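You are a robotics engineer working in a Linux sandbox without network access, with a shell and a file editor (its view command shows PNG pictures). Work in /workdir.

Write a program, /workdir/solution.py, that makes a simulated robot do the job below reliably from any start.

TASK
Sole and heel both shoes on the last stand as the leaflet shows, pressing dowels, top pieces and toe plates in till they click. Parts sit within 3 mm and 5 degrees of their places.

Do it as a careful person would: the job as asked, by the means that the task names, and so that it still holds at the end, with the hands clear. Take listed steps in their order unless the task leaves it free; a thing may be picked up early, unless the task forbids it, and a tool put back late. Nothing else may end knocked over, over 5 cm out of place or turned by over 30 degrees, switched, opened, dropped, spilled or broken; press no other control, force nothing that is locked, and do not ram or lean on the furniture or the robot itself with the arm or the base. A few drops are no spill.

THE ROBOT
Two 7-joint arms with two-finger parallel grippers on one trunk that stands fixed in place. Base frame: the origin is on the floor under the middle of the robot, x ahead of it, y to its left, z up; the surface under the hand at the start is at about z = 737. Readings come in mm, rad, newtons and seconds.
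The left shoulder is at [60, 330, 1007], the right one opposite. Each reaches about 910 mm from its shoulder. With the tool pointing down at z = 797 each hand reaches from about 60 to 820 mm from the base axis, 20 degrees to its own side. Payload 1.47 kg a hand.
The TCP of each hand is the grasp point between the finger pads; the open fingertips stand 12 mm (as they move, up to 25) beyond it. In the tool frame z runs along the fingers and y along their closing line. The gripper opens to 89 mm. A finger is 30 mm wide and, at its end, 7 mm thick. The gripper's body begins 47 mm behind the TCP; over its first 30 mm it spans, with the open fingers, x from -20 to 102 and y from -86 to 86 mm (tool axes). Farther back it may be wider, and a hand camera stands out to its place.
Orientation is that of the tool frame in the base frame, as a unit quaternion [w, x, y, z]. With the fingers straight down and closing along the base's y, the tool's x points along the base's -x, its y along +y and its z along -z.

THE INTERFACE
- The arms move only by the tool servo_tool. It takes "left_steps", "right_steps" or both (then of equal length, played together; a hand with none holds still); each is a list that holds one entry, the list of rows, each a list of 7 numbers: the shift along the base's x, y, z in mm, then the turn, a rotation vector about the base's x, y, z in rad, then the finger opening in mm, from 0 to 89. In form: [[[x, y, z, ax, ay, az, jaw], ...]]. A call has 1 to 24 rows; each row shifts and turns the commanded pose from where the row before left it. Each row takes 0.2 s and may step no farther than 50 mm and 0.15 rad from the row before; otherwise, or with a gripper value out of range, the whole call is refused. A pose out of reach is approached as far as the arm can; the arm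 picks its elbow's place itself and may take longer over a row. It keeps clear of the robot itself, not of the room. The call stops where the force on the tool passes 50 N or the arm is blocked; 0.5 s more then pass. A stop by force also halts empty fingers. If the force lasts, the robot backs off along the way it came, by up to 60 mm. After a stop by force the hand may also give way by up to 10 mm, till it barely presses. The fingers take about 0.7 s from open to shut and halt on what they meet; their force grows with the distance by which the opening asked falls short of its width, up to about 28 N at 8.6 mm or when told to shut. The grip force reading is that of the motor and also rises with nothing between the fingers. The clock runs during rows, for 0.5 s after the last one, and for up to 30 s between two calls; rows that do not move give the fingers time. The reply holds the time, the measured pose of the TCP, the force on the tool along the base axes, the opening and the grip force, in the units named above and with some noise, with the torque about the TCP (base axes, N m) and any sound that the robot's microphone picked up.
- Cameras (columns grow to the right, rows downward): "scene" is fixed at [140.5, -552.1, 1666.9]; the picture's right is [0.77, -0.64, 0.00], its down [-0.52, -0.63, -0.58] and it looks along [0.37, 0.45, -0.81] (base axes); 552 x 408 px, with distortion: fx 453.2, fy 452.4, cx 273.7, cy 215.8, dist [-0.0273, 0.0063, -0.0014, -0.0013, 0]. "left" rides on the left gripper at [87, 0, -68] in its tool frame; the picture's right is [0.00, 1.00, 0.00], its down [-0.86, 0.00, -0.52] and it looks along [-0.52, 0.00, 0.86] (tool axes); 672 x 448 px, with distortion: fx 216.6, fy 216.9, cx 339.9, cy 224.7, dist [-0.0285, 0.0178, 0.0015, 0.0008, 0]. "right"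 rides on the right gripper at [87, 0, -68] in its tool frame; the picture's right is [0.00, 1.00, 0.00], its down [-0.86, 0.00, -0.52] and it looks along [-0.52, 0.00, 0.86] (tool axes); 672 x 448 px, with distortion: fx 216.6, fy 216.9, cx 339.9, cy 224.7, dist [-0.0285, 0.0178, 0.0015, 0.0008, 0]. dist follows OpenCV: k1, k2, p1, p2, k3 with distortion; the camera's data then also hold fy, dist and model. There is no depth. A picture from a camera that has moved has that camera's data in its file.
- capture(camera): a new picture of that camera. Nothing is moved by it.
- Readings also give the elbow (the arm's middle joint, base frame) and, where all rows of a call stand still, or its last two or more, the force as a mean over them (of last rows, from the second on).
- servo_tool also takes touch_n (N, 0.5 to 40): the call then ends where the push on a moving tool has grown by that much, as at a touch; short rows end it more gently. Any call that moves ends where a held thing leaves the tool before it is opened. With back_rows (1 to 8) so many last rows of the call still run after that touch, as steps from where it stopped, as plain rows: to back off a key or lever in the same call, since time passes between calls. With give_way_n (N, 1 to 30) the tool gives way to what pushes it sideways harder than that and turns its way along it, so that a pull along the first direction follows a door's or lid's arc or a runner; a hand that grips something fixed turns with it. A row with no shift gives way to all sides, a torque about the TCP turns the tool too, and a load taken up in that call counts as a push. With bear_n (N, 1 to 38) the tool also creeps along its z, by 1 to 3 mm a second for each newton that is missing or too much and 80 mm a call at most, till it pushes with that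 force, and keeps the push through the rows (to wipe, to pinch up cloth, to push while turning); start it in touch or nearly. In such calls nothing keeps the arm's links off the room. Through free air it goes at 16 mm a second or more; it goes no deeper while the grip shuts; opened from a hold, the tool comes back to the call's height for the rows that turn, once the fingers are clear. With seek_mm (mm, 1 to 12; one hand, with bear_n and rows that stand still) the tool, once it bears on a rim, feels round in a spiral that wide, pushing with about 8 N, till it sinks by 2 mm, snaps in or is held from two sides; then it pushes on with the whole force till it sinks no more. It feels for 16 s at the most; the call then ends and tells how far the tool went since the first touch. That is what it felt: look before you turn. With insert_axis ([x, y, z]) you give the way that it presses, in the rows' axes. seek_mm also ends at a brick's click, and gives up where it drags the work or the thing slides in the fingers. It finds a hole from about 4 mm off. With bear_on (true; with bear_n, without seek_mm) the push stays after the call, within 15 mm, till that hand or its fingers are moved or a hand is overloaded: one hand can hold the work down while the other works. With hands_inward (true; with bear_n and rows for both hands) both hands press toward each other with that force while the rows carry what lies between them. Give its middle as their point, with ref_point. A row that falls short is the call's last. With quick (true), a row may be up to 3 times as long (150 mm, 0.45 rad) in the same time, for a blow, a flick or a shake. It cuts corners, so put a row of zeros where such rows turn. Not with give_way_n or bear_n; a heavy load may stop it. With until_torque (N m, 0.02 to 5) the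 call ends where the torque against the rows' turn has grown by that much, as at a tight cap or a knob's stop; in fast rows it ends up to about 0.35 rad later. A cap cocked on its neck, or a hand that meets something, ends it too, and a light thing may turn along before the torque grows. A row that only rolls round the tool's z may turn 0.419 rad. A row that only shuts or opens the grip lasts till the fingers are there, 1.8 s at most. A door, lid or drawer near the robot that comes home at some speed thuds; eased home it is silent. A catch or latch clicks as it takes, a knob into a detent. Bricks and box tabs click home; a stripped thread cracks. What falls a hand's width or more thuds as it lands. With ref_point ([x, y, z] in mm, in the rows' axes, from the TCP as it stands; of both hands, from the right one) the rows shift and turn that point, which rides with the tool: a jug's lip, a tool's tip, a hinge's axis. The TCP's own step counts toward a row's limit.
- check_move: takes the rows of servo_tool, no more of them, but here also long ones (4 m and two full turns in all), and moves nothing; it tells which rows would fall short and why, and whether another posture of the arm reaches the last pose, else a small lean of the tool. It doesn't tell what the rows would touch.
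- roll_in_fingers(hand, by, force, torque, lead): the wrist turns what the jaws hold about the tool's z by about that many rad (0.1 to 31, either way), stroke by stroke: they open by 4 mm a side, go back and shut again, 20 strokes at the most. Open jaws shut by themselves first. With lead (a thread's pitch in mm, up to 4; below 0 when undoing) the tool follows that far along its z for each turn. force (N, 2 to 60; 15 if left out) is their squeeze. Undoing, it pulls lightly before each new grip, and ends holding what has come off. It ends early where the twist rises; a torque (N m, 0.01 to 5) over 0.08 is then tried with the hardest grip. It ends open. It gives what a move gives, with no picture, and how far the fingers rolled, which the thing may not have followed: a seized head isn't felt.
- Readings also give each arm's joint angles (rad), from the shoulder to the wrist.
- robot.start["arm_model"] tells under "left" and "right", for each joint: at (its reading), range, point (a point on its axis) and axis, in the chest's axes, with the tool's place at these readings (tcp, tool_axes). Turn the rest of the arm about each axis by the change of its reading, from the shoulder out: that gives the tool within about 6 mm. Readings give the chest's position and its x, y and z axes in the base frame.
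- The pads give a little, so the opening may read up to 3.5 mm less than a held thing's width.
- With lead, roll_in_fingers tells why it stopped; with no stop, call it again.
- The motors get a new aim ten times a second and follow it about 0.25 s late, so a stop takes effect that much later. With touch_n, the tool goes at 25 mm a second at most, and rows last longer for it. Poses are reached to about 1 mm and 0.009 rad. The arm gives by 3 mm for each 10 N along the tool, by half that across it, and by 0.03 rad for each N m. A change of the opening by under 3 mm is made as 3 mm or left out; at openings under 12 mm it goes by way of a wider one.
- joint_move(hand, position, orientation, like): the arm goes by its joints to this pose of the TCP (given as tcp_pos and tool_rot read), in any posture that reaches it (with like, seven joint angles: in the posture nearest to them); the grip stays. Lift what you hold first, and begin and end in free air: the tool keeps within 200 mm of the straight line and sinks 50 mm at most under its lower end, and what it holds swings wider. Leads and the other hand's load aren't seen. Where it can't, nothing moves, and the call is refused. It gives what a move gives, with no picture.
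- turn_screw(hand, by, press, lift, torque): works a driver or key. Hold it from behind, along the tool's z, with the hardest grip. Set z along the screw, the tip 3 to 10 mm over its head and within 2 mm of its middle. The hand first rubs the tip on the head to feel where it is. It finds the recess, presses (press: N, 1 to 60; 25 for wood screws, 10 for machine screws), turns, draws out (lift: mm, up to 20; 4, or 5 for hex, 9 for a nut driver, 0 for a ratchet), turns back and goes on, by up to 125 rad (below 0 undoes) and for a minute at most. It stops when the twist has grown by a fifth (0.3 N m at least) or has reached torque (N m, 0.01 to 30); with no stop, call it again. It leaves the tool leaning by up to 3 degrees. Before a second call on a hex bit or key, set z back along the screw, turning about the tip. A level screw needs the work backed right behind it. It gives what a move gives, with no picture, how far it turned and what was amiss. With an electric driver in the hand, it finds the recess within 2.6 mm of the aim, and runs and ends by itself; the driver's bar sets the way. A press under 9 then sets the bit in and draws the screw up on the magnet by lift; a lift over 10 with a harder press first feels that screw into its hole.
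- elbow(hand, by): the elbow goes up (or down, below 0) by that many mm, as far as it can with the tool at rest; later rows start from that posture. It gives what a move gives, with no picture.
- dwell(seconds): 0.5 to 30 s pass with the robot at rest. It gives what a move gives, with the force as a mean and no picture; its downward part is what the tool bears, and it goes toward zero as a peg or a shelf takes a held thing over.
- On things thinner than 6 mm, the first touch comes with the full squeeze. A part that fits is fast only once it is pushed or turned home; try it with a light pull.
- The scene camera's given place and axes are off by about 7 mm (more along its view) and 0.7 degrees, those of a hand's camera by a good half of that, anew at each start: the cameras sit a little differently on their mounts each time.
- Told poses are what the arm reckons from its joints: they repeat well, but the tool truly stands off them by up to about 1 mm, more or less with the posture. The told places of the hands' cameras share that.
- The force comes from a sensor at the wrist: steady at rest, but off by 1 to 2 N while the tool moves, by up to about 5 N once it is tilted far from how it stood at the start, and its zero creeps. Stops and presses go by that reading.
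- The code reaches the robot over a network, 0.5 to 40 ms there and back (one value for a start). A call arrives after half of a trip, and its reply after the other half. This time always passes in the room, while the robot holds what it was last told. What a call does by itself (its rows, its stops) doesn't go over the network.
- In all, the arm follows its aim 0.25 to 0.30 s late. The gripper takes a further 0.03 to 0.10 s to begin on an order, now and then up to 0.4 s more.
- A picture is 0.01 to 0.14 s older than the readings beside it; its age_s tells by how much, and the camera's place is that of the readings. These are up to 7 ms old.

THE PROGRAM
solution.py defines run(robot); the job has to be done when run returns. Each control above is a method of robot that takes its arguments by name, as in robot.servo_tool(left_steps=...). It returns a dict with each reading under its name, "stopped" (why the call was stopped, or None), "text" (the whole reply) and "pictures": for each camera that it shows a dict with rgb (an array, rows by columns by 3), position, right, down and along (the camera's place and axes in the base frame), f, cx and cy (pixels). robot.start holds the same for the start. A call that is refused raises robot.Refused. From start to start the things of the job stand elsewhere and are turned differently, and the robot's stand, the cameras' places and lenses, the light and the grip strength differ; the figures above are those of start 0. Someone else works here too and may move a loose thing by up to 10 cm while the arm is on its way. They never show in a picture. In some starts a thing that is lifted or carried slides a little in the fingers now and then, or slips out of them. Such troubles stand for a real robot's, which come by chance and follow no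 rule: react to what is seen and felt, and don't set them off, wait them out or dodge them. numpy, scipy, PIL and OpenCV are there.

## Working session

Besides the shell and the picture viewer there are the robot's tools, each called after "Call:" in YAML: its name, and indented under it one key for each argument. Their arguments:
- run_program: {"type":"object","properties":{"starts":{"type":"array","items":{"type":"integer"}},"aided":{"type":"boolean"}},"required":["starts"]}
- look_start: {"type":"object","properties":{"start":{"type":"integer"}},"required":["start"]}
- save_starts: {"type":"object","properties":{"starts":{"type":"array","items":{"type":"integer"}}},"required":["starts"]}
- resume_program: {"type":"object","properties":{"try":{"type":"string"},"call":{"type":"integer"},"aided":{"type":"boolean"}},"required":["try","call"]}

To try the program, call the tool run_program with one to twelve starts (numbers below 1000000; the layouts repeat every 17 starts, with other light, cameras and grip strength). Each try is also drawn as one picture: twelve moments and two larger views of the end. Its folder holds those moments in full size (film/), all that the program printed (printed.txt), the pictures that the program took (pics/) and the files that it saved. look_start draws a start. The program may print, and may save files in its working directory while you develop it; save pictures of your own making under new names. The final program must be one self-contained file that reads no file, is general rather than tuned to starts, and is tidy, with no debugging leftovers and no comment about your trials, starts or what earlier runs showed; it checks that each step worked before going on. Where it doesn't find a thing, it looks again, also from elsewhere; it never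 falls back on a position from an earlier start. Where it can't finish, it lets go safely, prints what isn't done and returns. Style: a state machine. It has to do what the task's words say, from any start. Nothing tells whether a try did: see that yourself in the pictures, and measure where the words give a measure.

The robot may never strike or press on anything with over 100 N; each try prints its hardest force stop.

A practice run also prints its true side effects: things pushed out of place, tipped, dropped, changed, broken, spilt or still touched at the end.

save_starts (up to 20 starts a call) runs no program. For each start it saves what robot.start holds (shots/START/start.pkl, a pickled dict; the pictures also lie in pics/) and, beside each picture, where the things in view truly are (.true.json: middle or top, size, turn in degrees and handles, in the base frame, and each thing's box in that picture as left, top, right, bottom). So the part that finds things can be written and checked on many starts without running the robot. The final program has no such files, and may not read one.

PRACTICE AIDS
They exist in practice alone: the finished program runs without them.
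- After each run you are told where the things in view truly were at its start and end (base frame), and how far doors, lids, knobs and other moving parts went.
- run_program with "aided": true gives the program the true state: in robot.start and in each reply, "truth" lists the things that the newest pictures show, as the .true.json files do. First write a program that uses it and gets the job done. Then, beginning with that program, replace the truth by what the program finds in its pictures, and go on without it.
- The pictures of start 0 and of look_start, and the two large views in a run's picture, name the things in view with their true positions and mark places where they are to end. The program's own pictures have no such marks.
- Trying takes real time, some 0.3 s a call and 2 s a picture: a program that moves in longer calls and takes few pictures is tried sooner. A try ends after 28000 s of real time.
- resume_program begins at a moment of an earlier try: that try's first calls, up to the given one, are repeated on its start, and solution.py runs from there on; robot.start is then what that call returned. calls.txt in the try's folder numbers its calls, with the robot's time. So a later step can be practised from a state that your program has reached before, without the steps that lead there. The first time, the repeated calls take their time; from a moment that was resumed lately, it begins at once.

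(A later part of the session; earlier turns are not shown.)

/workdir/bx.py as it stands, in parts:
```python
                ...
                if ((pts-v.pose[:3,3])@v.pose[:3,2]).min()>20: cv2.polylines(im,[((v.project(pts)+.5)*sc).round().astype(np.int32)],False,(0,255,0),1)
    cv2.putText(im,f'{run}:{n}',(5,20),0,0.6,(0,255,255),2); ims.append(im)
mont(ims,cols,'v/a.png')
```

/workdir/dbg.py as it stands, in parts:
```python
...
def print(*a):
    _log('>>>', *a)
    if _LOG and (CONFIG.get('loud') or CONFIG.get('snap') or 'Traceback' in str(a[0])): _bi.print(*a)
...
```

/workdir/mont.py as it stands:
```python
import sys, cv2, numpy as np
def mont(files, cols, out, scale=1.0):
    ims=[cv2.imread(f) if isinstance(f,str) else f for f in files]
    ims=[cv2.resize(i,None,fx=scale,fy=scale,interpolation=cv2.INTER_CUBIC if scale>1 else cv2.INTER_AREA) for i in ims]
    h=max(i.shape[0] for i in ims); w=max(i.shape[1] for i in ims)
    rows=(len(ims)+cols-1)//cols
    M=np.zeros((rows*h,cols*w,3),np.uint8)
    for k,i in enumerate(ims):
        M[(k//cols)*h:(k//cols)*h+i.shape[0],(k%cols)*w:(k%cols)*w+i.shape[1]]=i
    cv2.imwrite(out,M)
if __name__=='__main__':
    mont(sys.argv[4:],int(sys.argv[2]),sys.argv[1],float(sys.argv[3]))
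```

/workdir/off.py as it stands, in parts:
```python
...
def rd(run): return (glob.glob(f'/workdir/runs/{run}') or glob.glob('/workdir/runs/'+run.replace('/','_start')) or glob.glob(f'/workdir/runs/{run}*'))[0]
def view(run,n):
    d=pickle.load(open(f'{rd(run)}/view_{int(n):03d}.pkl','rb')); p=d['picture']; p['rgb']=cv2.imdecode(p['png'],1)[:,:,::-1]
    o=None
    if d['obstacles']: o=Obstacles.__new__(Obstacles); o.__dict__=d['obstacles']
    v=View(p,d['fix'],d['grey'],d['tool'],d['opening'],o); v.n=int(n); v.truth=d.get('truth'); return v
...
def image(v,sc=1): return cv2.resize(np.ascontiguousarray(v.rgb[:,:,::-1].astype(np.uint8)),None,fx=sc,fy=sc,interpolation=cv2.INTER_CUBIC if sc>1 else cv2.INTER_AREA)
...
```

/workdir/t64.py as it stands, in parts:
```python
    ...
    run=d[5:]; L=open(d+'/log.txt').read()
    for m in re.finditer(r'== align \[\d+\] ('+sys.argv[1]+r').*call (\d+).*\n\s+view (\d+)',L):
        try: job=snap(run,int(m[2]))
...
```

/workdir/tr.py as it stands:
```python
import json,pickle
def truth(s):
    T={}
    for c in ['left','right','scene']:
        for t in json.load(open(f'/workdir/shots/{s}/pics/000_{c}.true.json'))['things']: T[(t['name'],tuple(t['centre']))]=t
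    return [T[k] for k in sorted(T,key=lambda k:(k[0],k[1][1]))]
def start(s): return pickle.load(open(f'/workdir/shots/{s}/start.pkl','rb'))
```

```bash
cd /workdir && cat src/b_shapes.py
```

```text
# ---------------------------------------------------------------- the things of the job
# A shoe's axes: origin in its rear heel hole, x to the toe, z up.  Outlines are those of the
# right-hand shoe, as rows of (x, least y, greatest y); the left-hand shoe is its mirror image.

SOLE_OUTLINE = [
    (-20.6, -3, 3), (-20, -6.6, 6.6), (-19, -9.2, 9.4), (-17, -12.1, 12.2), (-14, -14.7, 14.8),
    (-10, -17, 17.1), (-5, -19.2, 19.3), (0, -20.8, 21), (10, -23.2, 23.5), (20, -24.6, 25.4),
    (30, -25.4, 26.8), (40, -25.4, 27.6), (50, -24.8, 28), (60, -24, 28.1), (70, -23.6, 28.6),
    (80, -24.4, 29.9), (90, -26.5, 31.9), (100, -29.8, 34.7), (110, -33.3, 37.1),
    (120, -36.3, 38.6), (130, -38.1, 39), (140, -38.9, 38.6), (150, -39.1, 37.5),
    (160, -38.8, 36.2), (170, -37.6, 33.9), (180, -35.7, 30.7), (190, -33.1, 26.8),
    (200, -29.9, 22.2), (210, -25.8, 16.5), (216, -22.5, 12.1), (220, -19.3, 8.3),
    (222, -16.7, 5.5), (223.5, -13.7, 1.7), (224.4, -8.5, -3)]
CORK_OUTLINE = [
    (130.9, -22.5, 22.8), (132, -24.2, 24.7), (133, -25.1, 25.5), (135, -25.7, 26.2),
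    (140, -26.2, 26), (147, -26.4, 25.4), (154, -26.4, 24.4), (161, -26, 23.2), (168, -25.2, 21.4),
    (175, -23.9, 19.3), (182, -22, 16.5), (188, -20.3, 14.1), (191, -19, 12.5), (192, -18.1, 11.6),
    (193, -16, 9.5)]
HEEL_OUTLINE = [(x, -y, y) for x, y in [
    (-18.1, 1.5), (-17.5, 5), (-16, 9), (-14, 12.1), (-11, 15.2), (-7, 17.8), (-2, 19.8), (4, 21.6),
    (12, 23.3), (20, 24.6), (28, 25.7), (36, 26.5), (43, 27), (45, 26.5), (46, 25)]]
PLATE_OUTLINE = [(x, -y, y) for x, y in [
    (-9.4, 20), (-7, 20), (-3, 19.7), (-1, 19.3), (1, 18.6), (3, 17.4), (5, 15.8), (7, 13.6),
    (8.6, 11.3), (10.1, 8.2), (11.1, 4.8), (11.5, 1.5)]]
DOWEL_HOLES = (0.0, 30.0)
TOE_HOLE = (209.0, -4.1)
WAIST = (51.0, 125.0)                     # the shoe rises between these two x
RISE = 15.0
SLOPE = np.degrees(np.arctan2(RISE, WAIST[1] - WAIST[0]))
SHOE_SPACING = 120.0
SHOE_HEIGHT = 124.5                       # heel seat over the bench
RAIL_HEIGHT = 18.0
MIRROR = {"right": 1, "left": -1}

# Colours are (warmth, greenness, brightness) against the bench's: see tone_of.  The rarity tells
# how sure it is that nothing round a thing has its colour; sheens are its colours in glare and shade.
Colour = namedtuple("Colour", "middle spread rarity sheens", defaults=[0.6, ()])
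# A grip: the point between the pads, the closing line's yaw and the face's pitch there, the
# width, how far the fingertips reach below that point, and how unwelcome the grip is.
Grip = namedtuple("Grip", "at yaw pitch width bite cost")


def rise(x):
    return np.interp(x, WAIST, (0.0, RISE))


def outline(rows, mirror=1, shift=0.0):
    """The smooth, counter-clockwise loop through rows of (x, least y, greatest y)."""
    rows = np.array(rows, float)
    x = np.interp(np.arange(0, len(rows) - 0.9, 1 / 3), np.arange(len(rows)), rows[:, 0])
    y = PchipInterpolator(rows[:, 0], rows[:, 1:])(x)
    loop = np.r_[np.c_[x, y[:, 0]], np.c_[x, y[:, 1]][::-1]]
    return (loop * [1, mirror] + [0, shift])[::mirror]


def rectangle(x0, x1, y0, y1):
    return np.array([[x0, y0], [x1, y0], [x1, y1], [x0, y1]], float)


def circle(x, y, radius, count=24):
    angle = np.linspace(0, 2 * np.pi, count, endpoint=False)
    return np.c_[x + radius * np.cos(angle), y + radius * np.sin(angle)]


def along_loop(loop, step, least, carried=None):
    """Evenly spaced points of a loop (or of values carried along it) and its outward normals."""
    sides = np.roll(loop, -1, 0) - loop
    lengths = norm(sides) + 1e-9
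    ends = np.cumsum(lengths)
    count = int(max(least, ends[-1] / step))
    at = (np.arange(count) + 0.5) * ends[-1] / count
    i = np.searchsorted(ends, at)
    share = ((at - ends[i]) / lengths[i] + 1)[:, None]
    values = loop if carried is None else carried
    points = values[i] + share * (np.roll(values, -1, 0)[i] - values[i])
    return points, unit(np.c_[sides[i, 1], -sides[i, 0]])


def grown(loop, by):
    points, normals = along_loop(loop, 1.0, 12)
    return points + by * normals


def sole_boxes(pose, mirror, depth):
    """Boxes round a sole, or round a shoe's welt, piece by piece from heel to toe."""
    loop, boxes = outline(SOLE_OUTLINE, mirror), []
    cuts = (-21, WAIST[0], 88, 105, WAIST[1], 180, 195, 205, 213, 219, 224)
    for a, b in zip(cuts, cuts[1:]):
        y = loop[(loop[:, 0] >= a) & (loop[:, 0] <= b), 1]
        slope = np.degrees(np.arctan2(rise(b) - rise(a), b - a))
        boxes.append(box(pose @ frame(a, 0, rise(a), pitch=-slope), (0, y.min(), 0), (b - a, y.max(), -depth)))
    return boxes


class Shape:
    """What is known of a thing's form and colour, in its own axes.

    twins are the turns that leave it as it is; rests are the pitches at which it can lie.
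    """

    def __init__(self, name, cloud, thick, colour, grips, rests, twins):
        self.name, self.cloud, self.thick, self.colour, self.grips = name, cloud, thick, colour, grips
        self.rests, self.twins = rests, twins or [frame()]
        self.low, self.high = cloud.min(0), cloud.max(0)
        self.middle = (self.low + self.high) / 2
        self.radius = norm(cloud - self.middle).max()
        self.overturn = frame(z=-thick, roll=180)

    def centre(self, pose):
        return apply(pose, self.middle)

    def boxes(self, pose):
        return [box(pose, self.low, self.high)]

    def wall(self, view, pose):
        """The way from the face that a view shows to the other."""
        return -self.thick * UP * np.sign(apply(inverse(pose), view.pose[:3, 3])[2])

    def lying(self, spot, yaw, pitch):
        """The pose in which the part touches a level spot."""
        attitude = frame(pitch=pitch)
        heights = apply(attitude, self.cloud)[:, 2]
        foot = self.cloud[heights < heights.min() + 0.1].mean(0)
        return spot @ frame(yaw=yaw) @ frame(*(foot - self.middle)[:2]) @ attitude @ frame(*-foot)

    def twin_near(self, pose, other):
        return max((pose @ twin for twin in self.twins), key=lambda p: np.sum(p[:3, :3] * other[:3, :3]))

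    def apart(self, pose, other):
        """How far any point of the thing has to go, at most, from one pose to the other."""
        return norm(apply(self.twin_near(pose, other) - other, self.cloud)).max()


class Sheet(Shape):
    """A sheet, known by the edges of its upper face; bent is the mirror of the shoe that it follows."""

    section = frame()

    def __init__(self, name, loops, holes, thick, colour, grips=(), rests=(0,), twins=None, bent=0, step=2.0):
        self.loops, self.holes, self.bent = loops, holes, bent
        samples = [along_loop(loop, step, 10) for loop in loops + [h[::-1] for h in holes]]
        flat, normal = (np.concatenate(s) for s in zip(*samples))
        self.rim = self.lifted(flat)
        self.ahead = self.lifted(flat + 0.2 * np.c_[-normal[:, 1], normal[:, 0]])
        self.inner = self.core = self.lifted(flat - 2.5 * normal)
        super().__init__(name, np.r_[self.rim, self.rim - thick * UP], thick, colour, grips, rests, twins)

    def lifted(self, xy):
        return np.c_[xy, abs(self.bent) * rise(xy[:, 0])]

    def boxes(self, pose):
        return sole_boxes(pose, self.bent, self.thick) if self.bent else super().boxes(pose)

    def walls(self):
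        """Point sets whose hulls cover the edges that the thing shows, but for those of its pockets."""
        loops = self.loops + [hole for hole in self.holes if np.ptp(hole[:, 0]) < 20]
        edges = [self.lifted(along_loop(loop, 4, 10)[0]) for loop in loops]
        return np.concatenate([np.stack([np.roll(edge, k, 0) - z * UP for k in (0, 1) for z in (0, self.thick)], 1)
                               for edge in edges])

    def skeleton(self):
        """A few points round the thing's widest section, from its middle, and their outward normals."""
        flat, normal = along_loop(self.loops[0], np.inf, 24)
        return self.lifted(flat) - self.thick / 2 * UP - self.middle, normal @ self.section[:3, :2].T

    def contour(self, view, pose):
        """The rim's points, their outward normals in the picture, and how wide the wall shows there."""
        wall = self.wall(view, pose)
        points = np.array([self.rim, self.ahead, self.inner, self.rim + wall]) - wall.clip(0)
        rim, ahead, inner, foot = view.project(apply(pose, points))
        normal = unit(ahead - rim)[:, ::-1] * [1, -1]
        normal *= np.sign(((rim - inner) * normal).sum(1))[:, None]
        return points[0], normal, np.clip(((foot - rim) * normal).sum(1), 0, 20)


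class Solid(Shape):
    """A small convex body, known by its silhouette."""

    section = frame(pitch=90)

    def __init__(self, name, layers, colour, grips, rests, twins=None, peg=0.0):
        self.corners = np.concatenate([np.c_[loop, np.full(len(loop), z)] for loop, z in layers])
        self.core = np.c_[self.corners[:, :2], self.corners[:, 2].clip(-4, 4)]    # never inside a hole
        self.inner = 0.5 * (self.corners + self.corners.mean(0))
        cloud = np.r_[[(self.corners[:, 2].min() - peg) * UP], self.corners]
        super().__init__(name, cloud, np.ptp(self.corners[:, 2]), colour, grips, rests, twins)
        self.middle = (self.corners.min(0) + self.corners.max(0)) / 2

    def walls(self):
        return self.corners[None]

    def skeleton(self):
        flat = along_loop(rectangle(self.low[2], self.high[2], self.low[1], self.high[1]), np.inf, 24)
        return flat @ self.section[:3, :2].T

    def contour(self, view, pose):
        seen = view.project(apply(pose, self.corners))
        hull = cv2.convexHull(seen.astype(np.float32), returnPoints=False)[:, 0]
        points, normal = along_loop(seen[hull], np.inf, 64, self.corners[hull])
        return points, normal, np.zeros(len(points))


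def shoes_shape(places):
    """The bare undersides of the shoes at these places: pairs of mirror and y."""
    loops, holes = [], []
    for mirror, y in places:
        loops.append(grown(outline(SOLE_OUTLINE, mirror, y), -0.15))
        holes += [circle(x, y, 4.05) for x in DOWEL_HOLES]
        holes += [circle(TOE_HOLE[0], y + mirror * TOE_HOLE[1], 2.8),
                  rectangle(53.1, 120.9, y - 8.25, y + 8.25),
                  grown(outline(CORK_OUTLINE, mirror, y), 0.65)]
    return Sheet("shoes", loops, holes, 4.0, Colour((0.78, -0.03, 0.1), (0.2, 0.12, 0.8)),
                 bent=places[0][0], step=2.0 * len(places))


def sole_shape(mirror):
    holes = HEEL_HOLES + [circle(TOE_HOLE[0], mirror * TOE_HOLE[1], 2.9)]
    grips = [Grip((68, mirror * 2.7, rise(68)), 90, -SLOPE, 54.5, 5.6, 0),
             Grip((36, mirror * 1.0, 0), 90, 0, 53.0, 5.6, 25),
             Grip((138, 0, RISE), 90, 0, 77.8, 5.6, 30),
             Grip((120, mirror * 0.4, RISE), 90, 0, 77.3, 5.6, 50),
             Grip((156, mirror * -0.5, RISE), 90, 0, 77.3, 5.6, 50)]
    return Sheet("sole", [grown(outline(SOLE_OUTLINE, mirror), 0.1)], holes, 5.0,
                 Colour((0.63, 0.08, 0.4), (0.15, 0.1, 0.7)), grips, (0, 180), bent=mirror, step=3.0)


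def cork_shape(mirror):
    grips = [Grip((162, mirror * -3.0, 0), 0, 0, 62.2, 4.6, 0),
             Grip((147, mirror * -0.5, 0), 90, 0, 52.0, 4.6, 25)]
    return Sheet("cork filler", [outline(CORK_OUTLINE, mirror)], [], 4.0,
                 Colour((0.78, 0.07, 0.15), (0.16, 0.1, 0.7)), grips, (0, 180))


HEEL_HOLES = [circle(x, 0, 4.2) for x in DOWEL_HOLES]
HEEL_GRIPS = [Grip((14, 0, 0), 0, 0, 64.0, 6.0, 0), Grip((36, 0, 0), 90, 0, 53.5, 6.0, 35)]
STAND = shoes_shape([(mirror, -mirror * SHOE_SPACING / 2) for mirror in MIRROR.values()])
SHOES = {side: shoes_shape([(mirror, 0.0)]) for side, mirror in MIRROR.items()}
SOLES = {side: sole_shape(mirror) for side, mirror in MIRROR.items()}
CORKS = {side: cork_shape(mirror) for side, mirror in MIRROR.items()}
SHANK = Sheet("shank", [rectangle(-33.0, 33.0, -7.0, 7.0)], [], 3.5,
              Colour((-0.04, -0.07, 0.2), (0.14, 0.09, 1.2)),
              [Grip((0, 0, 0), 90, 0, 14.5, 3.8, 0), Grip((16, 0, 0), 90, 0, 14.5, 3.8, 30)],
              twins=[frame(), frame(yaw=180)])
DARK_LIFT = Sheet("dark lift", [outline(HEEL_OUTLINE)], HEEL_HOLES, 6.0,
                  Colour((0.55, -0.2, -0.4), (0.24, 0.11, 0.7)), HEEL_GRIPS)
PALE_LIFT = Sheet("pale lift", [outline(HEEL_OUTLINE)], HEEL_HOLES, 6.0,
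                  Colour((0.36, 0.09, 0.6), (0.15, 0.1, 0.7)), HEEL_GRIPS)
TOP_PIECE = Sheet("top piece", [outline(HEEL_OUTLINE)], [], 9.0,
                  Colour((-0.03, -0.08, -0.55), (0.13, 0.08, 0.7)), HEEL_GRIPS, (0, 180))
DOWEL = Solid("dowel", [(circle(0, 0, r), z) for r, z in ((2.6, 20), (4, 18.5), (4, -18.5), (2.6, -20))],
              Colour((0.52, 0.06, 0.1), (0.22, 0.13, 0.9)),
              [Grip((0, 0, 20), 90, 0, 8.0, 16.0, 0), Grip((4, 0, 12), 90, 90, 8.0, 8.3, 20)],
              (0, 90, 180, 270),
              [frame(yaw=yaw, roll=roll) for yaw in range(0, 360, 30) for roll in (0, 180)])
BRASS = Colour((1.2, 0.62, 0.1), (0.6, 0.36, 1.5), 1.0,
               [Colour((0.5, 0.38, 0.8), (0.25, 0.14, 0.6)), Colour((0.12, 0.05, 1.1), (0.2, 0.2, 0.45)),
                Colour((1.35, 0.8, -1.4), (0.6, 0.42, 0.8))])
TOE_PLATE = Solid("toe plate", [(outline(PLATE_OUTLINE), z) for z in (0, -4)], BRASS,
                  [Grip((-5, 0, 0), 90, 0, 40.0, 6.0, 5), Grip((1, 0, 0), 0, 0, 20.9, 6.0, 0)],
                  (0, 49, -53, 90, -90, 180), peg=12.0)
# Grips with the corners of the pads, for a part of which only one end can be reached.
END_GRIPS = {SHANK: [Grip((x, 0, 0), 90, 0, 14.5, 3.8, x) for x in (28, 39)],
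             DOWEL: [Grip((4, 0, z), 90, 90, 8.0, 8.3, z) for z in (0, 21, 28)]}
# The stand is bolted down in a corner.  From its foot: the bench, two walls, the end of the bench
# where the polish is kept, and the stand's plate with its bolts and flanges.
BOLTS = grid((-10, 109), (-95, 95))
ROOM_BLOCKS = [((-200, -1000, 0), (800, 1000, -200)),
               ((-600, 642, -200), (800, 1000, 1000)), ((494, -1000, -200), (800, 1000, 1000)),
               ((-70, -596, 0), (280, -1000, 32)), ((-90, -660, 0), (50, -1000, 130)),
               ((-22, -109, 0), (120, 109, 10)), ((26, -85, 0), (54, 85, 16)), ((15, -75, 0), (65, 75, 16)),
               *(((x - 6, y - 6, 0), (x + 6, y + 6, 15)) for x, y in BOLTS)]
# A shoe's upper and its post: x from, x to, half the width, depth under the heel seat.
SHOE_BLOCKS = [(-22, 140, 26, 52), (-16, 100, 18, 80), (140, 190, 24, 34), (26, 58, 16, 120)]
# The right-hand mat, its rests and its holders: x from, x to, y from, y to, height over the bench.
MAT_BLOCKS = [(-155, 155, -155, 155, 8), (-105, -65, 96, 120, 18), (30, 90, 93, 123, 33),
              (-132, 132, -5, 21, 18), (-132, 28, -93, -67, 18), (-91, -83, -152, -132, 18),
              (-47, -39, -152, -132, 18), (17, 83, -150, -130, 23), (88, 106, -89, -71, 22)]
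FOOT = Sheet("foot", [rectangle(-22, 120, -109, 109)], [circle(x, y, 6) for x, y in BOLTS], 10.0, None, step=10.0)
MAT = Sheet("mat", [rectangle(-155, 155, -155, 155)], [], 8.0,
            Colour((-0.3, 0.01, -0.2), (0.13, 0.08, 0.9)), step=10.0)
LEAFLET = Sheet("leaflet", [rectangle(0, 315, -210, 210)], [], 0.0,
                Colour((0.03, -0.09, 0.85), (0.15, 0.1, 0.4)), step=10.0)
LEAFLET_LEAN = -60.0


def mat_places(side):
    """The shapes that a mat is made for, each with its pose there."""
    places = [(SHANK, -65.7, -142.5, 21.5), (CORKS[side], -159.7, -79, 22), (DOWEL, 27.5, -140, 30),
              (DOWEL, 72.5, -140, 30), (SOLES[side], -102.3, 108, 23), (DARK_LIFT, -115.3, 8, 24),
              (DARK_LIFT, -15.2, 8, 24), (PALE_LIFT, 85, 8, 24), (TOP_PIECE, -115.3, -80, 27)]
    return [(shape, frame(x, MIRROR[side] * y, z)) for shape, x, y, z in places]
```

```bash
cd /workdir && cat off.py | head -40; ls runs/051_start56/pics | sed -n 60,110p | tr '\n' ' '; grep -n "view" runs/051_start56/log.txt | sed -n 36,52p | cut -c1-150
```

```text
import glob,time,sys,pickle,zlib
OFFLINE=True; CONFIG={}
for f in sorted(glob.glob('/workdir/src/*.py')): exec(compile(open(f).read(),f,'exec'))
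exec(compile(open('/workdir/dbg.py').read(),'dbg.py','exec'))
from tr import *
from mont import mont
SH=_SHAPES; ps=_ps; ST=_S; rawfit=_fit
def rd(run): return (glob.glob(f'/workdir/runs/{run}') or glob.glob('/workdir/runs/'+run.replace('/','_start')) or glob.glob(f'/workdir/runs/{run}*'))[0]
def view(run,n):
    d=pickle.load(open(f'{rd(run)}/view_{int(n):03d}.pkl','rb')); p=d['picture']; p['rgb']=cv2.imdecode(p['png'],1)[:,:,::-1]
    o=None
    if d['obstacles']: o=Obstacles.__new__(Obstacles); o.__dict__=d['obstacles']
    v=View(p,d['fix'],d['grey'],d['tool'],d['opening'],o); v.n=int(n); v.truth=d.get('truth'); return v
def snap(run,call=None):
    S=pickle.load(open(rd(run)+'/snaps.pkl','rb'))
    class R: start=start(0)
    job=Job.__new__(Job); name,job.__dict__=_unpickle(zlib.decompress(S[call if call is not None else min(S)]),Link(R))
    for a in job.arms.values():
        if not hasattr(a,'model'): a.model,a.chest,a.room=R.start['arm_model'][a.side],frame(0,0,1007),job.bench.fixtures()
        a.rest=shifted(DOWN, a.shoulder + [310, -110 * MIRROR[a.side], 20])
    return job
def draw(im,v,shape,pose,c=(0,255,0),sc=1,o=(0,0)):
    P=apply(pose,shape.contour(v,pose)[0])
    for p,s in zip(v.project(P),v.shows(P)): cv2.circle(im,tuple(((p+.5-o)*sc-.5).round().astype(int)),0 if sc<2 else 1,c if s else (0,0,255),-1)
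def image(v,sc=1): return cv2.resize(np.ascontiguousarray(v.rgb[:,:,::-1].astype(np.uint8)),None,fx=sc,fy=sc,interpolation=cv2.INTER_CUBIC if sc>1 else cv2.INTER_AREA)
if __name__=='__main__':
    # off.py cols scale run:n ...   (suffix - for no overlay)
    cols,sc=int(sys.argv[1]),float(sys.argv[2]); ims=[]
    for a in sys.argv[3:]:
        if ':' in a: run,a=a.split(':')
        v=view(run,a.rstrip('-')); im=image(v,sc)
        if not a.endswith('-'):
            for k,ns,pose in pickle.load(open(rd(run)+'/fits.pkl','rb')):
                if v.n in ns: draw(im,v,SH[k],pose,(0,255,0),sc)
        cv2.putText(im,f'{run}:{a}',(5,20),0,0.6,(0,255,255),2); ims.append(im)
    mont(ims,cols,'/workdir/v/a.png')
import builtins; say=builtins.print
139_right.png 142_right.json 142_right.png 152_right.json 152_right.png 160_right.json 160_right.png 168_right.json 168_right.png 170_right.json 170_right.png 176_right.json 176_right.png 190_right.json 190_right.png 193_right.json 193_right.png 201_right.json 201_right.png 230_left.json 230_left.png 232_left.json 232_left.png 241_left.json 241_left.png 257_left.json 257_left.png 259_left.json 259_left.png 267_left.json 267_left.png 280_left.json 280_left.png 282_left.json 282_left.png 294_right.json 294_right.png 299_left.json 299_left.png 301_left.json 301_left.png 304_left.json 304_left.png 306_left.json 306_left.png 311_left.json 311_left.png 323_left.json 323_left.png 325_left.json 325_left.png 381:   view 36 right
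420:   view 37 left
423:   view 38 left
436:   view 39 left
463:   view 40 left
466:   view 41 left
478:   view 42 left
501:   view 43 left
503:   view 44 left
525:   view 45 right
534:   view 46 left
536:   view 47 left
549:   view 48 left
552:   view 49 left
561:   view 50 left
582:   view 51 left
584:   view 52 left
```

```bash
cd /workdir && cat src/d_arm.py
```

```text
# ---------------------------------------------------------------- the arms

DOWN = frame(roll=180)                    # the fingers point down and the camera is ahead of them
CAMERA = np.array([87.0, 0.0, -68.0])     # in the tool's axes
UPPER_ARM, FOREARM, WRIST_OFFSET, HAND_LENGTH = 297.7, 351.2, 76.0, 247.0
FOREARM_KINK = np.radians(12.75)
ELBOW_RADIUS = 150.0
JOINT_LIMIT = 175.0
LEAST_STRETCH, FULL_STRETCH = 217.0, 644.0
EASY_POSTURE = [0.0, -0.5, 0.0, 2.1, 0.0, 1.4, 0.0]
WIDE_OPEN = 89.0
FELL_SHORT = "the arm fell short"
PUSHES = (14, 26, 38, 42, 45, 48, 48)
GIVE = (0.25, 0.7)                        # how far each newton on the tool moves it outward and up

# How an arm stands: stretch is from shoulder to wrist, bend and twist are the angles of the last
# two joints, and berth is how much nearer the robot would let it come to the other arm at rest.
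Posture = namedtuple("Posture", "elbow wrist stretch bend twist berth")


class Setback(Exception):
    """A step did not work out and has to be taken up afresh."""


@functools.lru_cache(maxsize=None)
def hand_balls(opening):
    """Balls (x, y, z, radius) in the tool's axes that cover the fingers, gripper and camera."""
    half, tip = opening / 2, tip_reach(opening)
    side = np.r_[grid((-15, 15), (half, half + 7), (tip,), (0,)),
                 grid((-13, -6, 0, 6, 13), (half + 2, half + 5.5), (tip - 2, tip - 9), (2,)),
                 grid((-10, 0, 10), (half + 5.5,), (tip - 20, tip - 32), (6,)),
                 grid((-8, 8), (half + 10,), (tip - 49,), (12,)),
                 grid((-9, 9), (half + 24, half + 37.5), (tip - 65,), (9,)),
                 grid((-5, 5), (half + 27,), (tip - 82,), (13,)),
                 grid((-17, 17), (12, 38), (-54,), (12,)),
                 [(0, 24, -72, 30), (0, 16, -98, 33), (0, 10, -125, 36), (0, 42, -160, 13),
                  (86, 8, -84, 22), (-43, 6, -92, 19), (-43, 6, -108, 19)]]
    middle = np.r_[[(55, 0, -108, 15)], grid((0,), (0,), np.arange(-250, -149, 25), (40,))]
    return np.r_[side, side * [1, -1, 1, 1], middle]


@functools.lru_cache(maxsize=4096)
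def posture_at(tool, shoulder, rest):
    """How an arm stands, with its elbow up, to bring the tool to a pose (given as bytes)."""
    axis, tcp = (tool := np.frombuffer(tool).reshape(4, 4))[:3, 2:].T
    wrist = flange = tcp - HAND_LENGTH * axis
    ahead = unit((flange - shoulder) * [1, 1, 0])
    for _ in range(3):
        wrist = flange - WRIST_OFFSET * ahead
        stretch, along = norm(wrist - shoulder), unit(wrist - shoulder)
        cosine = np.clip((UPPER_ARM ** 2 - FOREARM ** 2 + stretch ** 2) / (2 * stretch * UPPER_ARM), -1, 1)
        over = unit(UP - along[2] * along)
        elbow = shoulder + UPPER_ARM * (cosine * along + np.sqrt(1 - cosine ** 2) * over)
        fall = np.arctan2((elbow - wrist) @ over, (wrist - elbow) @ along) + FOREARM_KINK
        forearm = np.cos(fall) * along - np.sin(fall) * over
        ahead = unit(forearm - (forearm @ axis) * axis)
    under = -np.sin(fall) * along - np.cos(fall) * over
    downward = unit(axis - (axis @ forearm) * forearm) @ under
    bend = angle_between(forearm, axis) * np.interp(downward, (-0.8, 0.4), (0, 1))
    twist = np.degrees(np.arctan2(-ahead @ tool[:3, 1], ahead @ tool[:3, 0]))
    other_arm = np.array([[shoulder], [rest + 80 * UP], [rest + 230 * UP]]) * [1, -1, 1]
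    return Posture(elbow, wrist, stretch, bend, twist, norm(other_arm - [wrist, tcp - 150 * axis]).min() - 235)


class Link:
    """The robot, with its latest readings and the clicks heard so far."""

    def __init__(self, robot):
        self.robot, self.readings, self.clicks = robot, robot.start, 0

    def call(self, control, **arguments):
        try:
            reply = getattr(self.robot, control)(**arguments)
        except self.robot.Refused as refusal:
            raise Setback(refusal) from refusal
        self.clicks += any(sound in str(reply.get("heard")) for sound in ("snap", "click"))
        self.readings = {**self.readings, **reply}
        return reply


class Arm:
    """One arm with its gripper and camera."""

    def __init__(self, link, side):
        self.link, self.side = link, side
        start = link.robot.start
        self.model, self.chest = start["arm_model"][side], frame(*start["chest position"])
        self.shoulder = apply(self.chest, self.model["point"][0])
        self.rest = shifted(DOWN, self.shoulder + [310, -110 * MIRROR[side], 20])
        self.grey = bench_tone(start["pictures"][side]["rgb"])
        self.jaw = WIDE_OPEN
        self.aim = self.tool              # where the rows sent so far have led the tool
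        self.load = 0                     # how hard the tool was last told to push
        self.fix = np.eye(4)
        self.stand = None                 # the stand's pose as this arm reckons it
        self.room = None                  # the walls and the bench, once they are known

    def reading(self, name):
        return np.array(self.link.readings[f"{self.side}_{name}"], float)

    @property
    def tool(self):
        rotation = Rotation.from_quat(np.roll(self.reading("tool_rot"), -1)).as_matrix()
        return pose_of(rotation, self.reading("tcp_pos"))

    @property
    def opening(self):
        return float(self.reading("opening"))

    @property
    def joints(self):
        return np.degrees(self.reading("joint angles"))

    def chain(self, joints):
        """The places and axes of the joints at these angles, and the TCP's place."""
        pose, places, axes = self.chest, [], []
        for angle, place, axis in zip(joints - np.degrees(self.model["at"]), self.model["point"], self.model["axis"]):
            places.append(apply(pose, place))
            axes.append(pose[:3, :3] @ axis)
            pose = turned(pose, angle * axes[-1], places[-1])
        return np.array(places), np.array(axes), apply(pose, self.model["tcp"])

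    def elbow_gap(self, joints):
        """How much room the elbow has at these angles."""
        return self.room.distance(self.chain(joints)[0][3:4])[0] - ELBOW_RADIUS if self.room else 30

    def elbow_drift(self, joints):
        """How far the elbow has swung out to a side, as a share of what is safe."""
        elbow, wrist = self.chain(joints)[0][3:5]
        aside = abs((elbow - self.shoulder) @ unit(np.cross(UP, wrist - self.shoulder)))
        return max(aside / 90, min(aside / 25, 1 - self.elbow_gap(joints) / 90))

    def safe_rows(self, path):
        """How many of the poses the arm can follow, with the least motion, before its elbow is at risk."""
        joints = self.joints
        least_gap = min(self.elbow_gap(joints) - 1, -10)
        for count, (a, b) in enumerate(zip([self.aim] + path, path)):
            places, axes, tcp = self.chain(joints)
            slopes = np.c_[np.radians(np.cross(axes, tcp - places)), axes].T
            wanted = np.r_[(b - a)[:3, 3], turn_vector(b @ inverse(a))]
            free = abs(joints + np.linalg.pinv(slopes) @ wanted) < JOINT_LIMIT
            joints = joints + np.linalg.pinv(slopes * free) @ wanted
            if self.elbow_gap(joints) < least_gap or count > 1 and self.elbow_drift(joints) > 1:
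                return count
        return len(path)

    def posture(self, tool):
        return posture_at(tool.tobytes(), tuple(self.shoulder), tuple(self.rest[:3, 3]))

    def twist(self, tool):
        return self.posture(tool).twist

    def strain(self, tool):
        """How awkward a pose is for the arm; infinite where it is out of reach."""
        _, _, stretch, bend, twist, berth = self.posture(tool)
        if not LEAST_STRETCH < stretch < FULL_STRETCH or abs(twist) > 160 or bend < 18 or berth < 12:
            return np.inf
        return (max(0, stretch - 625, 8 * (stretch - 637), 0.2 * (260 - stretch))
                + max(0.03 * abs(twist), 0.4 * (abs(twist) - 105)) + max(0, 30 - bend))

    def leeway(self, tool):
        """How far a pose is from those at which the wrist flips over or the robot meets itself."""
        posture = self.posture(tool)
        return min(posture.bend - 6, posture.stretch - 190, posture.berth)

    def outward(self, tool):
        return unit((tool[:3, 3] - self.shoulder) * [1, 1, 0])

    def within_reach(self, tool):
        """The pose, drawn toward the shoulder or away from it as far as it must be."""
        stretch = self.posture(tool).stretch
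        lacking = np.clip(stretch, LEAST_STRETCH + 3, FULL_STRETCH - 3) - stretch
        return shifted(tool, 1.1 * lacking * self.outward(tool))

    def balls(self, tool, opening):
        """The middles and radii of balls that cover the hand and the forearm."""
        hand, posture = hand_balls(round(opening)), self.posture(tool)
        forearm = np.linspace(posture.wrist, posture.elbow, 5)
        return np.r_[apply(tool, hand[:, :3]), forearm], np.r_[hand[:, 3], [60] * 4, ELBOW_RADIUS]

    def sweep(self, start, goal):
        """Poses from start to goal along which the last joint stays within its range."""
        joint = MIRROR[self.side] * self.joints[-1]
        twists = joint + (self.twist(start) - joint + 180) % 360 - 180, self.twist(goal)
        count = int(max(norm(goal[:3, 3] - start[:3, 3]) / 40, abs(twists[1] - twists[0]) / 15)) + 1
        poses = []
        for share in np.arange(1, count) / count:
            pose = turned(start, share * swing(start[:3, 2], goal[:3, 2]), start[:3, 3])
            pose = self.within_reach(shifted(pose, share * (goal[:3, 3] - start[:3, 3])))
            poses.append(pose @ frame(yaw=np.interp(share, (0, 1), twists) - self.twist(pose)))
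        return poses + [goal]

    def move(self, poses, step=32.0, rest=0, **options):
        """Take the tool through the poses and let it rest; gives the reason if it was stopped."""
        path = [self.aim]
        for a, b in zip(path + poses, poses):
            count = int(max(norm(b[:3, 3] - a[:3, 3]) / step, norm(turn_vector(b @ inverse(a))) / 7.5)) + 1
            path += [blend(a, b, (i + 1) / count) for i in range(count)]
        path = path[1:] + path[-1:] * rest
        while path:
            count = self.safe_rows(path[:24]) if step > 30 else 24
            if count == 0:
                return FELL_SHORT
            leg, path = path[:count], path[count:]
            rows = [np.r_[b[:3, 3] - a[:3, 3], np.radians(turn_vector(b @ inverse(a))), self.jaw].tolist()
                    for a, b in zip([self.aim] + leg, leg)]
            reply = self.link.call("servo_tool", **{self.side + "_steps": [rows]}, **options)
            self.aim = leg[-1]
            if reply["stopped"] or "bear_n" in options or "out of reach" in reply["text"]:
                self.aim = self.tool
                return reply["stopped"] or (FELL_SHORT if path else None)
            if path and step > 30:
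                self.raise_elbow()
        return None

    def miss(self, goal):
        """How far the fingertips are from where they would be at the goal."""
        tips = grid((-15, 15), (-15, 15), (20,))
        return norm(apply(self.tool, tips) - apply(goal, tips)).mean()

    def settle(self, goal, **options):
        """Lower the tool to a pose close by, again and again till it stands there exactly."""
        for _ in range(5):
            self.aim = blend(self.aim, self.tool, 0.6)
            stopped = self.move([shifted(goal, 2.5 * UP), goal], step=5, rest=1, **options)
            if stopped or self.miss(goal) < 0.5:
                return stopped
        return None

    def bear(self, force):
        """Push straight down on what the tool touches, giving way to all sides."""
        self.load = force
        if force <= 38:
            return self.move([], rest=10, bear_n=force, give_way_n=1, insert_axis=[0, 0, -1])
        excess = self.reading("contact_force") - force * UP
        return self.move([shifted(self.aim, 0.5 * excess)], step=1.0, rest=2)

    def rub(self, goal, force):
        """Bear on what the tool touches, and draw it toward a pose and in circles round that."""
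        goal = shifted(goal, (self.tool - goal)[2, 3] * UP)
        spiral = [shifted(goal, apply(frame(yaw=yaw), (1.5 + yaw / 340, 0, 0))) for yaw in range(0, 720, 45)]
        self.load = force
        self.move([goal, *spiral, goal], step=3, bear_n=force, insert_axis=[0, 0, -1])

    def push_till_click(self):
        """Push harder and harder; give up where the fingertips slip off."""
        start = self.tool
        for force in PUSHES:
            if self.link.clicks or self.miss(start) > 11 or self.bear(force):
                return

    def draw_back(self, height):
        """Raise the tool, and take back in the same row what the arm has given under a push."""
        tool = self.tool
        self.aim = shifted(tool, -self.load * (GIVE[0] * self.outward(tool) + GIVE[1] * UP))
        self.move([self.within_reach(shifted(tool, height * UP))], step=49.9 if self.load > 3 else 10, rest=1)
        self.aim, self.load = self.tool, 0

    def ease_jaw(self, opening):
        """Shut or open the fingers little by little, so that a part is neither wedged nor springs."""
        ends = np.maximum([self.jaw, opening], 8)
        stages = np.linspace(*ends, int(np.ptp(ends) / 3.6) + 1)[1:-1]
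        rows = [[0.0] * 6 + [float(stage)] for stage in [*stages, opening, opening, opening]]
        self.link.call("servo_tool", **{self.side + "_steps": [rows]})
        self.jaw = opening

    def raise_elbow(self):
        """Bring the elbow back over the arm where it has swung out to a side."""
        for _ in range(3):
            if self.elbow_drift(self.joints) > 0.6:
                lacking = (self.posture(self.tool).elbow - self.reading("elbow"))[2]
                self.link.call("elbow", hand=self.side, by=float(max(lacking, 0) + 10))

    def unwind(self):
        """Go by the joints to the resting pose, and into an easy posture."""
        orientation = np.roll(Rotation.from_matrix(self.rest[:3, :3]).as_quat(), 1)
        self.link.call("joint_move", hand=self.side, position=self.rest[:3, 3].tolist(),
                       orientation=orientation.tolist(), like=EASY_POSTURE)

    def view(self, picture, obstacles=None):
        return View(picture, self.fix, self.grey, self.tool, self.opening, obstacles)

    def look(self, obstacles=None):
        return self.view(self.link.call("capture", camera=self.side)["pictures"][self.side], obstacles)
```

```bash
cd /workdir && cat > t73.py <<'E'
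from off import *
import re
ims=[]
def aligns(run):
    out=[];L=open(rd(run)+'/log.txt').read().split('\n')
    for i,l in enumerate(L):
        if l.startswith('== align') and 'dowel' in l:
            for m in L[i+1:i+4]:
                if 'view' in m and m.strip().startswith('view'): out.append(int(m.split()[1])); break
    return out
if __name__=='__main__':
  for run in sys.argv[1:]:
    for n in aligns(run):
        v=view(run,n); im=image(v)[215:335,290:390]; im=cv2.resize(im,None,fx=2.4,fy=2.4,interpolation=cv2.INTER_CUBIC)
        cv2.putText(im,f'{run}:{n}',(5,20),0,0.5,(0,255,255),1); ims.append(im)
  mont(ims,5,'/workdir/v/a.png')
E
python3 t73.py 051/56 051/57 051/58 && python3 - <<'E'
import cv2; print(cv2.imread('/workdir/v/a.png').shape)
E
```

```text
(864, 1200, 3)
```

View /workdir/v/a.png

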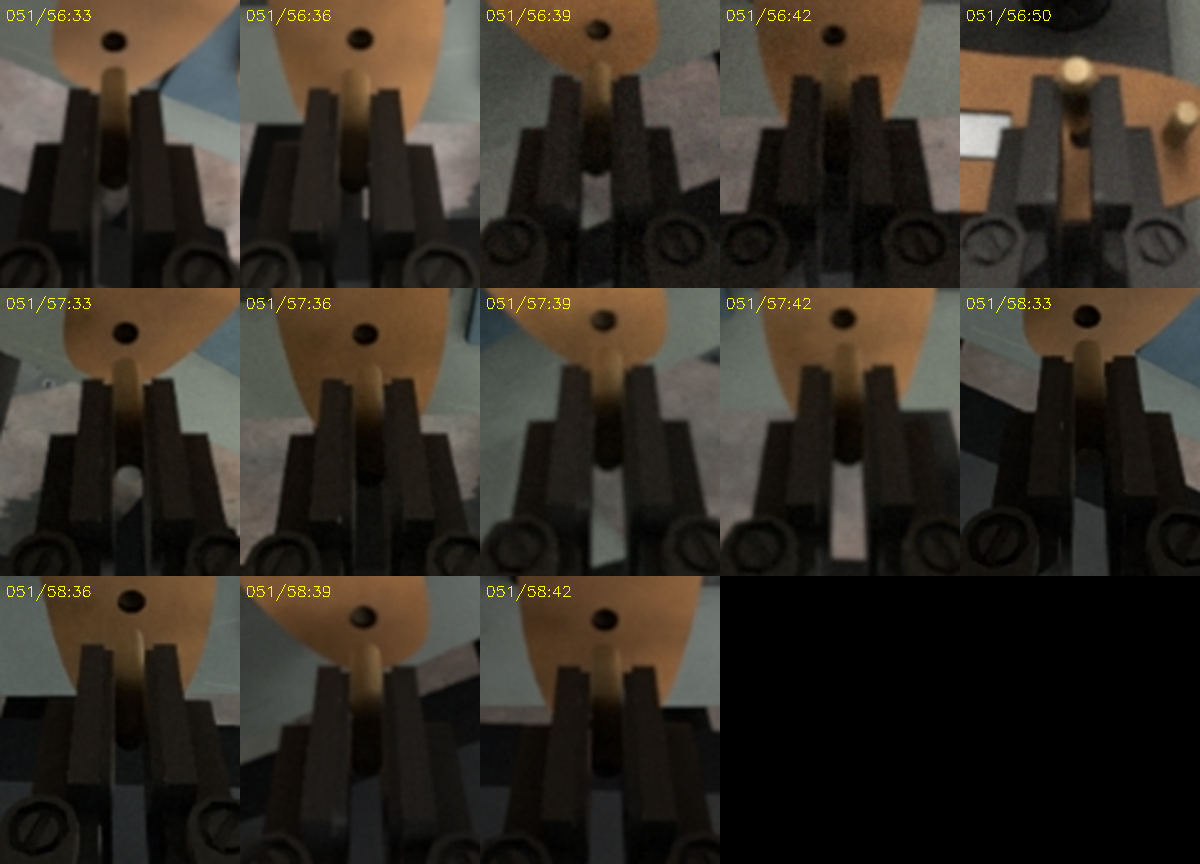

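```bash
cd /workdir && for s in 56 57 58 59; do awk '/== insert \[[4-7]\]/{p=1} /== release/{p=0} p' runs/051_start$s/log.txt | grep -v "touch_n': 6" | sed -e "s/{'touch_n': /T/; s/q567 \[[^]]*\]//; s/stopped in row \([0-9]*\).*/TOUCH\1/; s/  */ /g" | cut -c1-150; done | head -80; grep -h "short dowel" runs/0[3-5]*/log.txt | awk '{print int($NF*2)/2}' | sort -n | uniq -c
```

```text
== insert [4] dowel right call 147 real 317
 #149 t292 r 8 [ 0. 0. -7.5] j0 T4} -> [455.5, -78.7, 913.0] F [-0.9, 1.3, 3.5] o 8.1 g 28.1 E1/4/421 
 #150 t294 r 7 [ -1.69 -1.07 -11. ] j0 T8} -> [455.3, -78.8, 908.4] F [1.0, 2.8, -0.5] o 8.1 g 27.8 E1/4/419 TOUCH7
>>> short dowel 6.5
== insert [5] dowel right call 170 real 362
 #174 t344 r 8 [ 0. 0. -7.5] j0 T4} -> [485.6, -79.1, 912.0] F [0.1, -0.2, 0.4] o 8.1 g 28.1 E2/9/444 TOUCH8
 #175 t345 r 8 [ -2.52 -0.66 -13.11] j0 T8} -> [485.2, -78.6, 910.4] F [2.2, -0.2, 0.0] o 8.1 g 27.9 E2/9/443 TOUCH7
 #176 t347 r 7 [ -2.12 -1.16 -11.51] j0 T8} -> [484.8, -78.6, 910.5] F [2.4, -0.7, 0.4] o 8.1 g 27.6 E2/9/444 TOUCH5
>>> wiggle 8.6
 #177 t350 r 10 [0. 0. 0.] j0 {'bear_n': 11, 'give_way_n': 1} -> [485.4, -78.3, 907.4] F [0.3, -0.5, 11.2] o 8.1 g 27.9 E2/10/447 
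 #178 t352 r 10 [0. 0. 0.] j0 {'bear_n': 1, 'give_way_n': 1} -> [485.4, -78.8, 907.4] F [-0.7, 1.1, 0.6] o 8.1 g 28.1 E2/9/447 
>>> short dowel 5.5
== insert [6] dowel left call 206 real 433
 #209 t408 l 8 [ 0. 0. -7.5] j0 T4} -> [455.5, 41.1, 911.4] F [0.2, 0.2, 2.7] o 8.1 g 28.1 E-1/4/441 {'stops so far': '1, the hardest at 61 N'}
 #210 t410 l 6 [ -1.61 1.18 -11. ] j0 T8} -> [454.9, 41.3, 906.6] F [0.7, -0.3, 0.3] o 8.1 g 27.9 E-1/4/436 TOUCH6
>>> short dowel 4.9
== insert [7] dowel left call 230 real 476
 #235 t457 l 8 [ 0. 0. -7.5] j0 T4} -> [485.5, 41.5, 911.5] F [-0.5, 0.7, 1.3] o 8.1 g 27.8 E-1/4/464 {'stops so far': '1, the hardest at 61 N'}
 #236 t458 l 7 [ -1.65 1.12 -11. ] j0 T8} -> [485.4, 41.4, 909.7] F [0.4, 0.2, 1.0] o 8.1 g 27.6 E-1/3/462 TOUCH6
>>> short dowel 7.1
== insert [7] dowel left call 271 real 631
 #273 t578 l 8 [ 0. 0. -7.5] j0 T4} -> [486.0, 67.9, 896.5] F [-0.7, -1.0, -1.9] o 7.5 g 28.3 E-3/12/385 {'stops so far': '1, the hardest at 61 N'}
>>> short dowel 7.1
== insert [4] dowel right call 145 real 299
 #147 t287 r 8 [ 0. 0. -7.5] j0 T4} -> [549.7, 45.4, 915.2] F [-0.9, -0.8, 3.7] o 8.0 g 27.9 E-5/14/562 
 #148 t289 r 7 [ -1.59 -1.22 -11. ] j0 T8} -> [549.3, 45.3, 910.4] F [1.0, 1.0, -4.3] o 8.0 g 28.0 E-5/15/559 TOUCH7
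>>> short dowel 5.6
== insert [5] dowel right call 169 real 347
 #171 t338 r 8 [ 0. 0. -7.5] j0 T4} -> [580.0, 48.9, 914.6] F [-0.4, -0.5, 2.5] o 8.0 g 27.7 E-2/5/588 
 #172 t340 r 6 [ -1.62 -1.18 -11. ] j0 T8} -> [579.7, 48.9, 910.1] F [0.4, 0.0, 1.0] o 8.0 g 27.4 E-2/5/585 TOUCH6
>>> short dowel 5.0
== insert [6] dowel left call 193 real 410
 #195 t388 l 8 [ 0. 0. -7.5] j0 T4} -> [539.1, 166.0, 915.1] F [0.9, -1.1, -0.6] o 8.0 g 27.8 E-1/5/455 TOUCH8
 #196 t390 l 7 [ -2.19 0.88 -12.81] j0 T8} -> [538.6, 165.9, 910.6] F [2.3, -1.1, -4.3] o 8.0 g 28.0 E-1/5/455 TOUCH6
>>> short dowel 5.3
== insert [7] dowel left call 214 real 449
 #216 t429 l 8 [ 0. 0. -7.5] j0 T4} -> [568.9, 168.2, 916.3] F [0.0, 0.3, 2.6] o 8.0 g 27.9 E-1/3/483 
 #217 t431 l 6 [ -1.91 0.61 -11. ] j0 T8} -> [568.5, 168.3, 911.6] F [1.2, -0.9, -0.2] o 8.0 g 27.7 E-1/3/479 TOUCH6
>>> short dowel 5.2
== insert [4] dowel right call 141 real 390
 #144 t295 r 8 [ 0. 0. -7.5] j0 T4} -> [359.0, -51.4, 905.4] F [0.8, 1.7, 3.4] o 8.0 g 28.3 E1/3/362 
 #145 t297 r 6 [ -1.46 -1.36 -11. ] j0 T8} -> [358.9, -51.8, 900.7] F [1.2, 2.4, 0.7] o 8.0 g 28.3 E1/3/358 TOUCH6
>>> short dowel 5.1
== insert [5] dowel right call 167 real 441
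 #171 t350 r 8 [ 0. 0. -7.5] j0 T4} -> [387.9, -50.2, 905.2] F [-0.6, 0.0, 3.4] o 8.0 g 28.3 E0/1/385 
 #172 t352 r 6 [ -1.52 -1.3 -11. ] j0 T8} -> [387.9, -50.1, 900.2] F [0.9, 1.2, 0.8] o 8.0 g 27.9 E0/1/383 TOUCH6
>>> short dowel 4.4
== insert [6] dowel left call 198 real 493
 #200 t404 l 8 [ 0. 0. -7.5] j0 T4} -> [353.0, 68.1, 905.2] F [0.1, 0.2, 0.8] o 8.0 g 28.0 E3/15/349 TOUCH8
 #201 t406 l 7 [ -1.63 1.79 -12.52] j0 T8} -> [353.1, 68.3, 901.0] F [0.5, 0.1, 0.0] o 8.0 g 27.7 E3/15/346 TOUCH7
>>> short dowel 5.3
== insert [7] dowel left call 218 real 530
 #220 t445 l 8 [ 0. 0. -7.5] j0 T4} -> [383.0, 69.4, 905.7] F [-0.2, -0.8, 1.9] o 8.0 g 27.2 E2/10/368 
 #221 t446 l 6 [ -1.56 1.25 -11. ] j0 T8} -> [383.0, 69.5, 901.8] F [1.6, -1.5, -4.3] o 8.0 g 28.0 E2/9/365 TOUCH6
>>> short dowel 5.6
== insert [4] dowel right call 156 real 343
 #158 t296 r 8 [ 0. 0. -7.5] j0 T4} -> [511.4, 8.4, 900.8] F [-1.0, 0.1, 2.7] o 8.1 g 28.0 E5/18/509 
 #159 t298 r 6 [ -1.6 -1.2 -11. ] j0 T8} -> [511.3, 8.6, 896.4] F [0.2, 0.8, 0.5] o 8.1 g 27.9 E5/17/506 TOUCH6
>>> short dowel 5.3
== insert [5] dowel right call 210 real 538
 #213 t431 r 8 [ 0. 0. -7.5] j0 T4} -> [541.4, 11.4, 901.2] F [-0.5, 0.0, 2.9] o 8.1 g 28.1 E-1/3/533 
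 #214 t433 r 7 [ -1.63 -1.16 -11. ] j0 T8} -> [541.1, 11.4, 896.7] F [-0.8, -0.3, 10.4] o 8.1 g 27.9 E-1/3/529 
>>> short dowel 4.6
== insert [6] dowel left call 238 real 585
 #240 t483 l 8 [ 0. 0. -7.5] j0 T4} -> [499.9, 128.9, 901.3] F [0.3, -0.4, 0.8] o 7.6 g 27.7 E-2/7/431 TOUCH8
 #241 t485 l 8 [ -1.92 0.4 -13.53] j0 T8} -> [499.7, 128.5, 899.6] F [0.3, -0.3, 0.0] o 7.6 g 27.8 E-1/6/430 TOUCH5
 #242 t486 l 7 [ -1.72 0.8 -11.83] j0 T8} -> [499.8, 128.2, 899.4] F [0.7, -0.4, 0.2] o 7.6 g 28.1 E-2/6/431 TOUCH5
>>> wiggle 8.6
 #243 t489 l 10 [0. 0. 0.] j0 {'bear_n': 11, 'give_way_n': 1} -> [500.4, 128.1, 896.9] F [-0.3, -0.4, 10.0] o 7.6 g 28.0 E-2/7/429 
 #244 t492 l 10 [0. 0. 0.] j0 {'bear_n': 1, 'give_way_n': 1} -> [500.3, 128.2, 896.9] F [1.0, -0.7, 0.7] o 7.6 g 27.9 E-2/6/430 
>>> short dowel 6.1
== insert [7] dowel left call 261 real 631
 #263 t529 l 8 [ 0. 0. -7.5] j0 T4} -> [529.5, 131.7, 901.2] F [1.2, -1.1, 3.1] o 7.6 g 27.7 E-2/6/454 {'stops so far': '1, the hardest at 53 N'}
 #264 t531 l 6 [ -1.84 0.78 -11. ] j0 T8} -> [529.5, 131.6, 896.4] F [3.1, -1.7, 0.3] o 7.6 g 28.2 E-2/7/452 TOUCH6
>>> short dowel 5.0
      1 2
      2 2.5
      4 3
      8 3.5
     20 4
     46 4.5
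     63 5
     53 5.5
     34 6
     20 6.5
     11 7
      1 11
```

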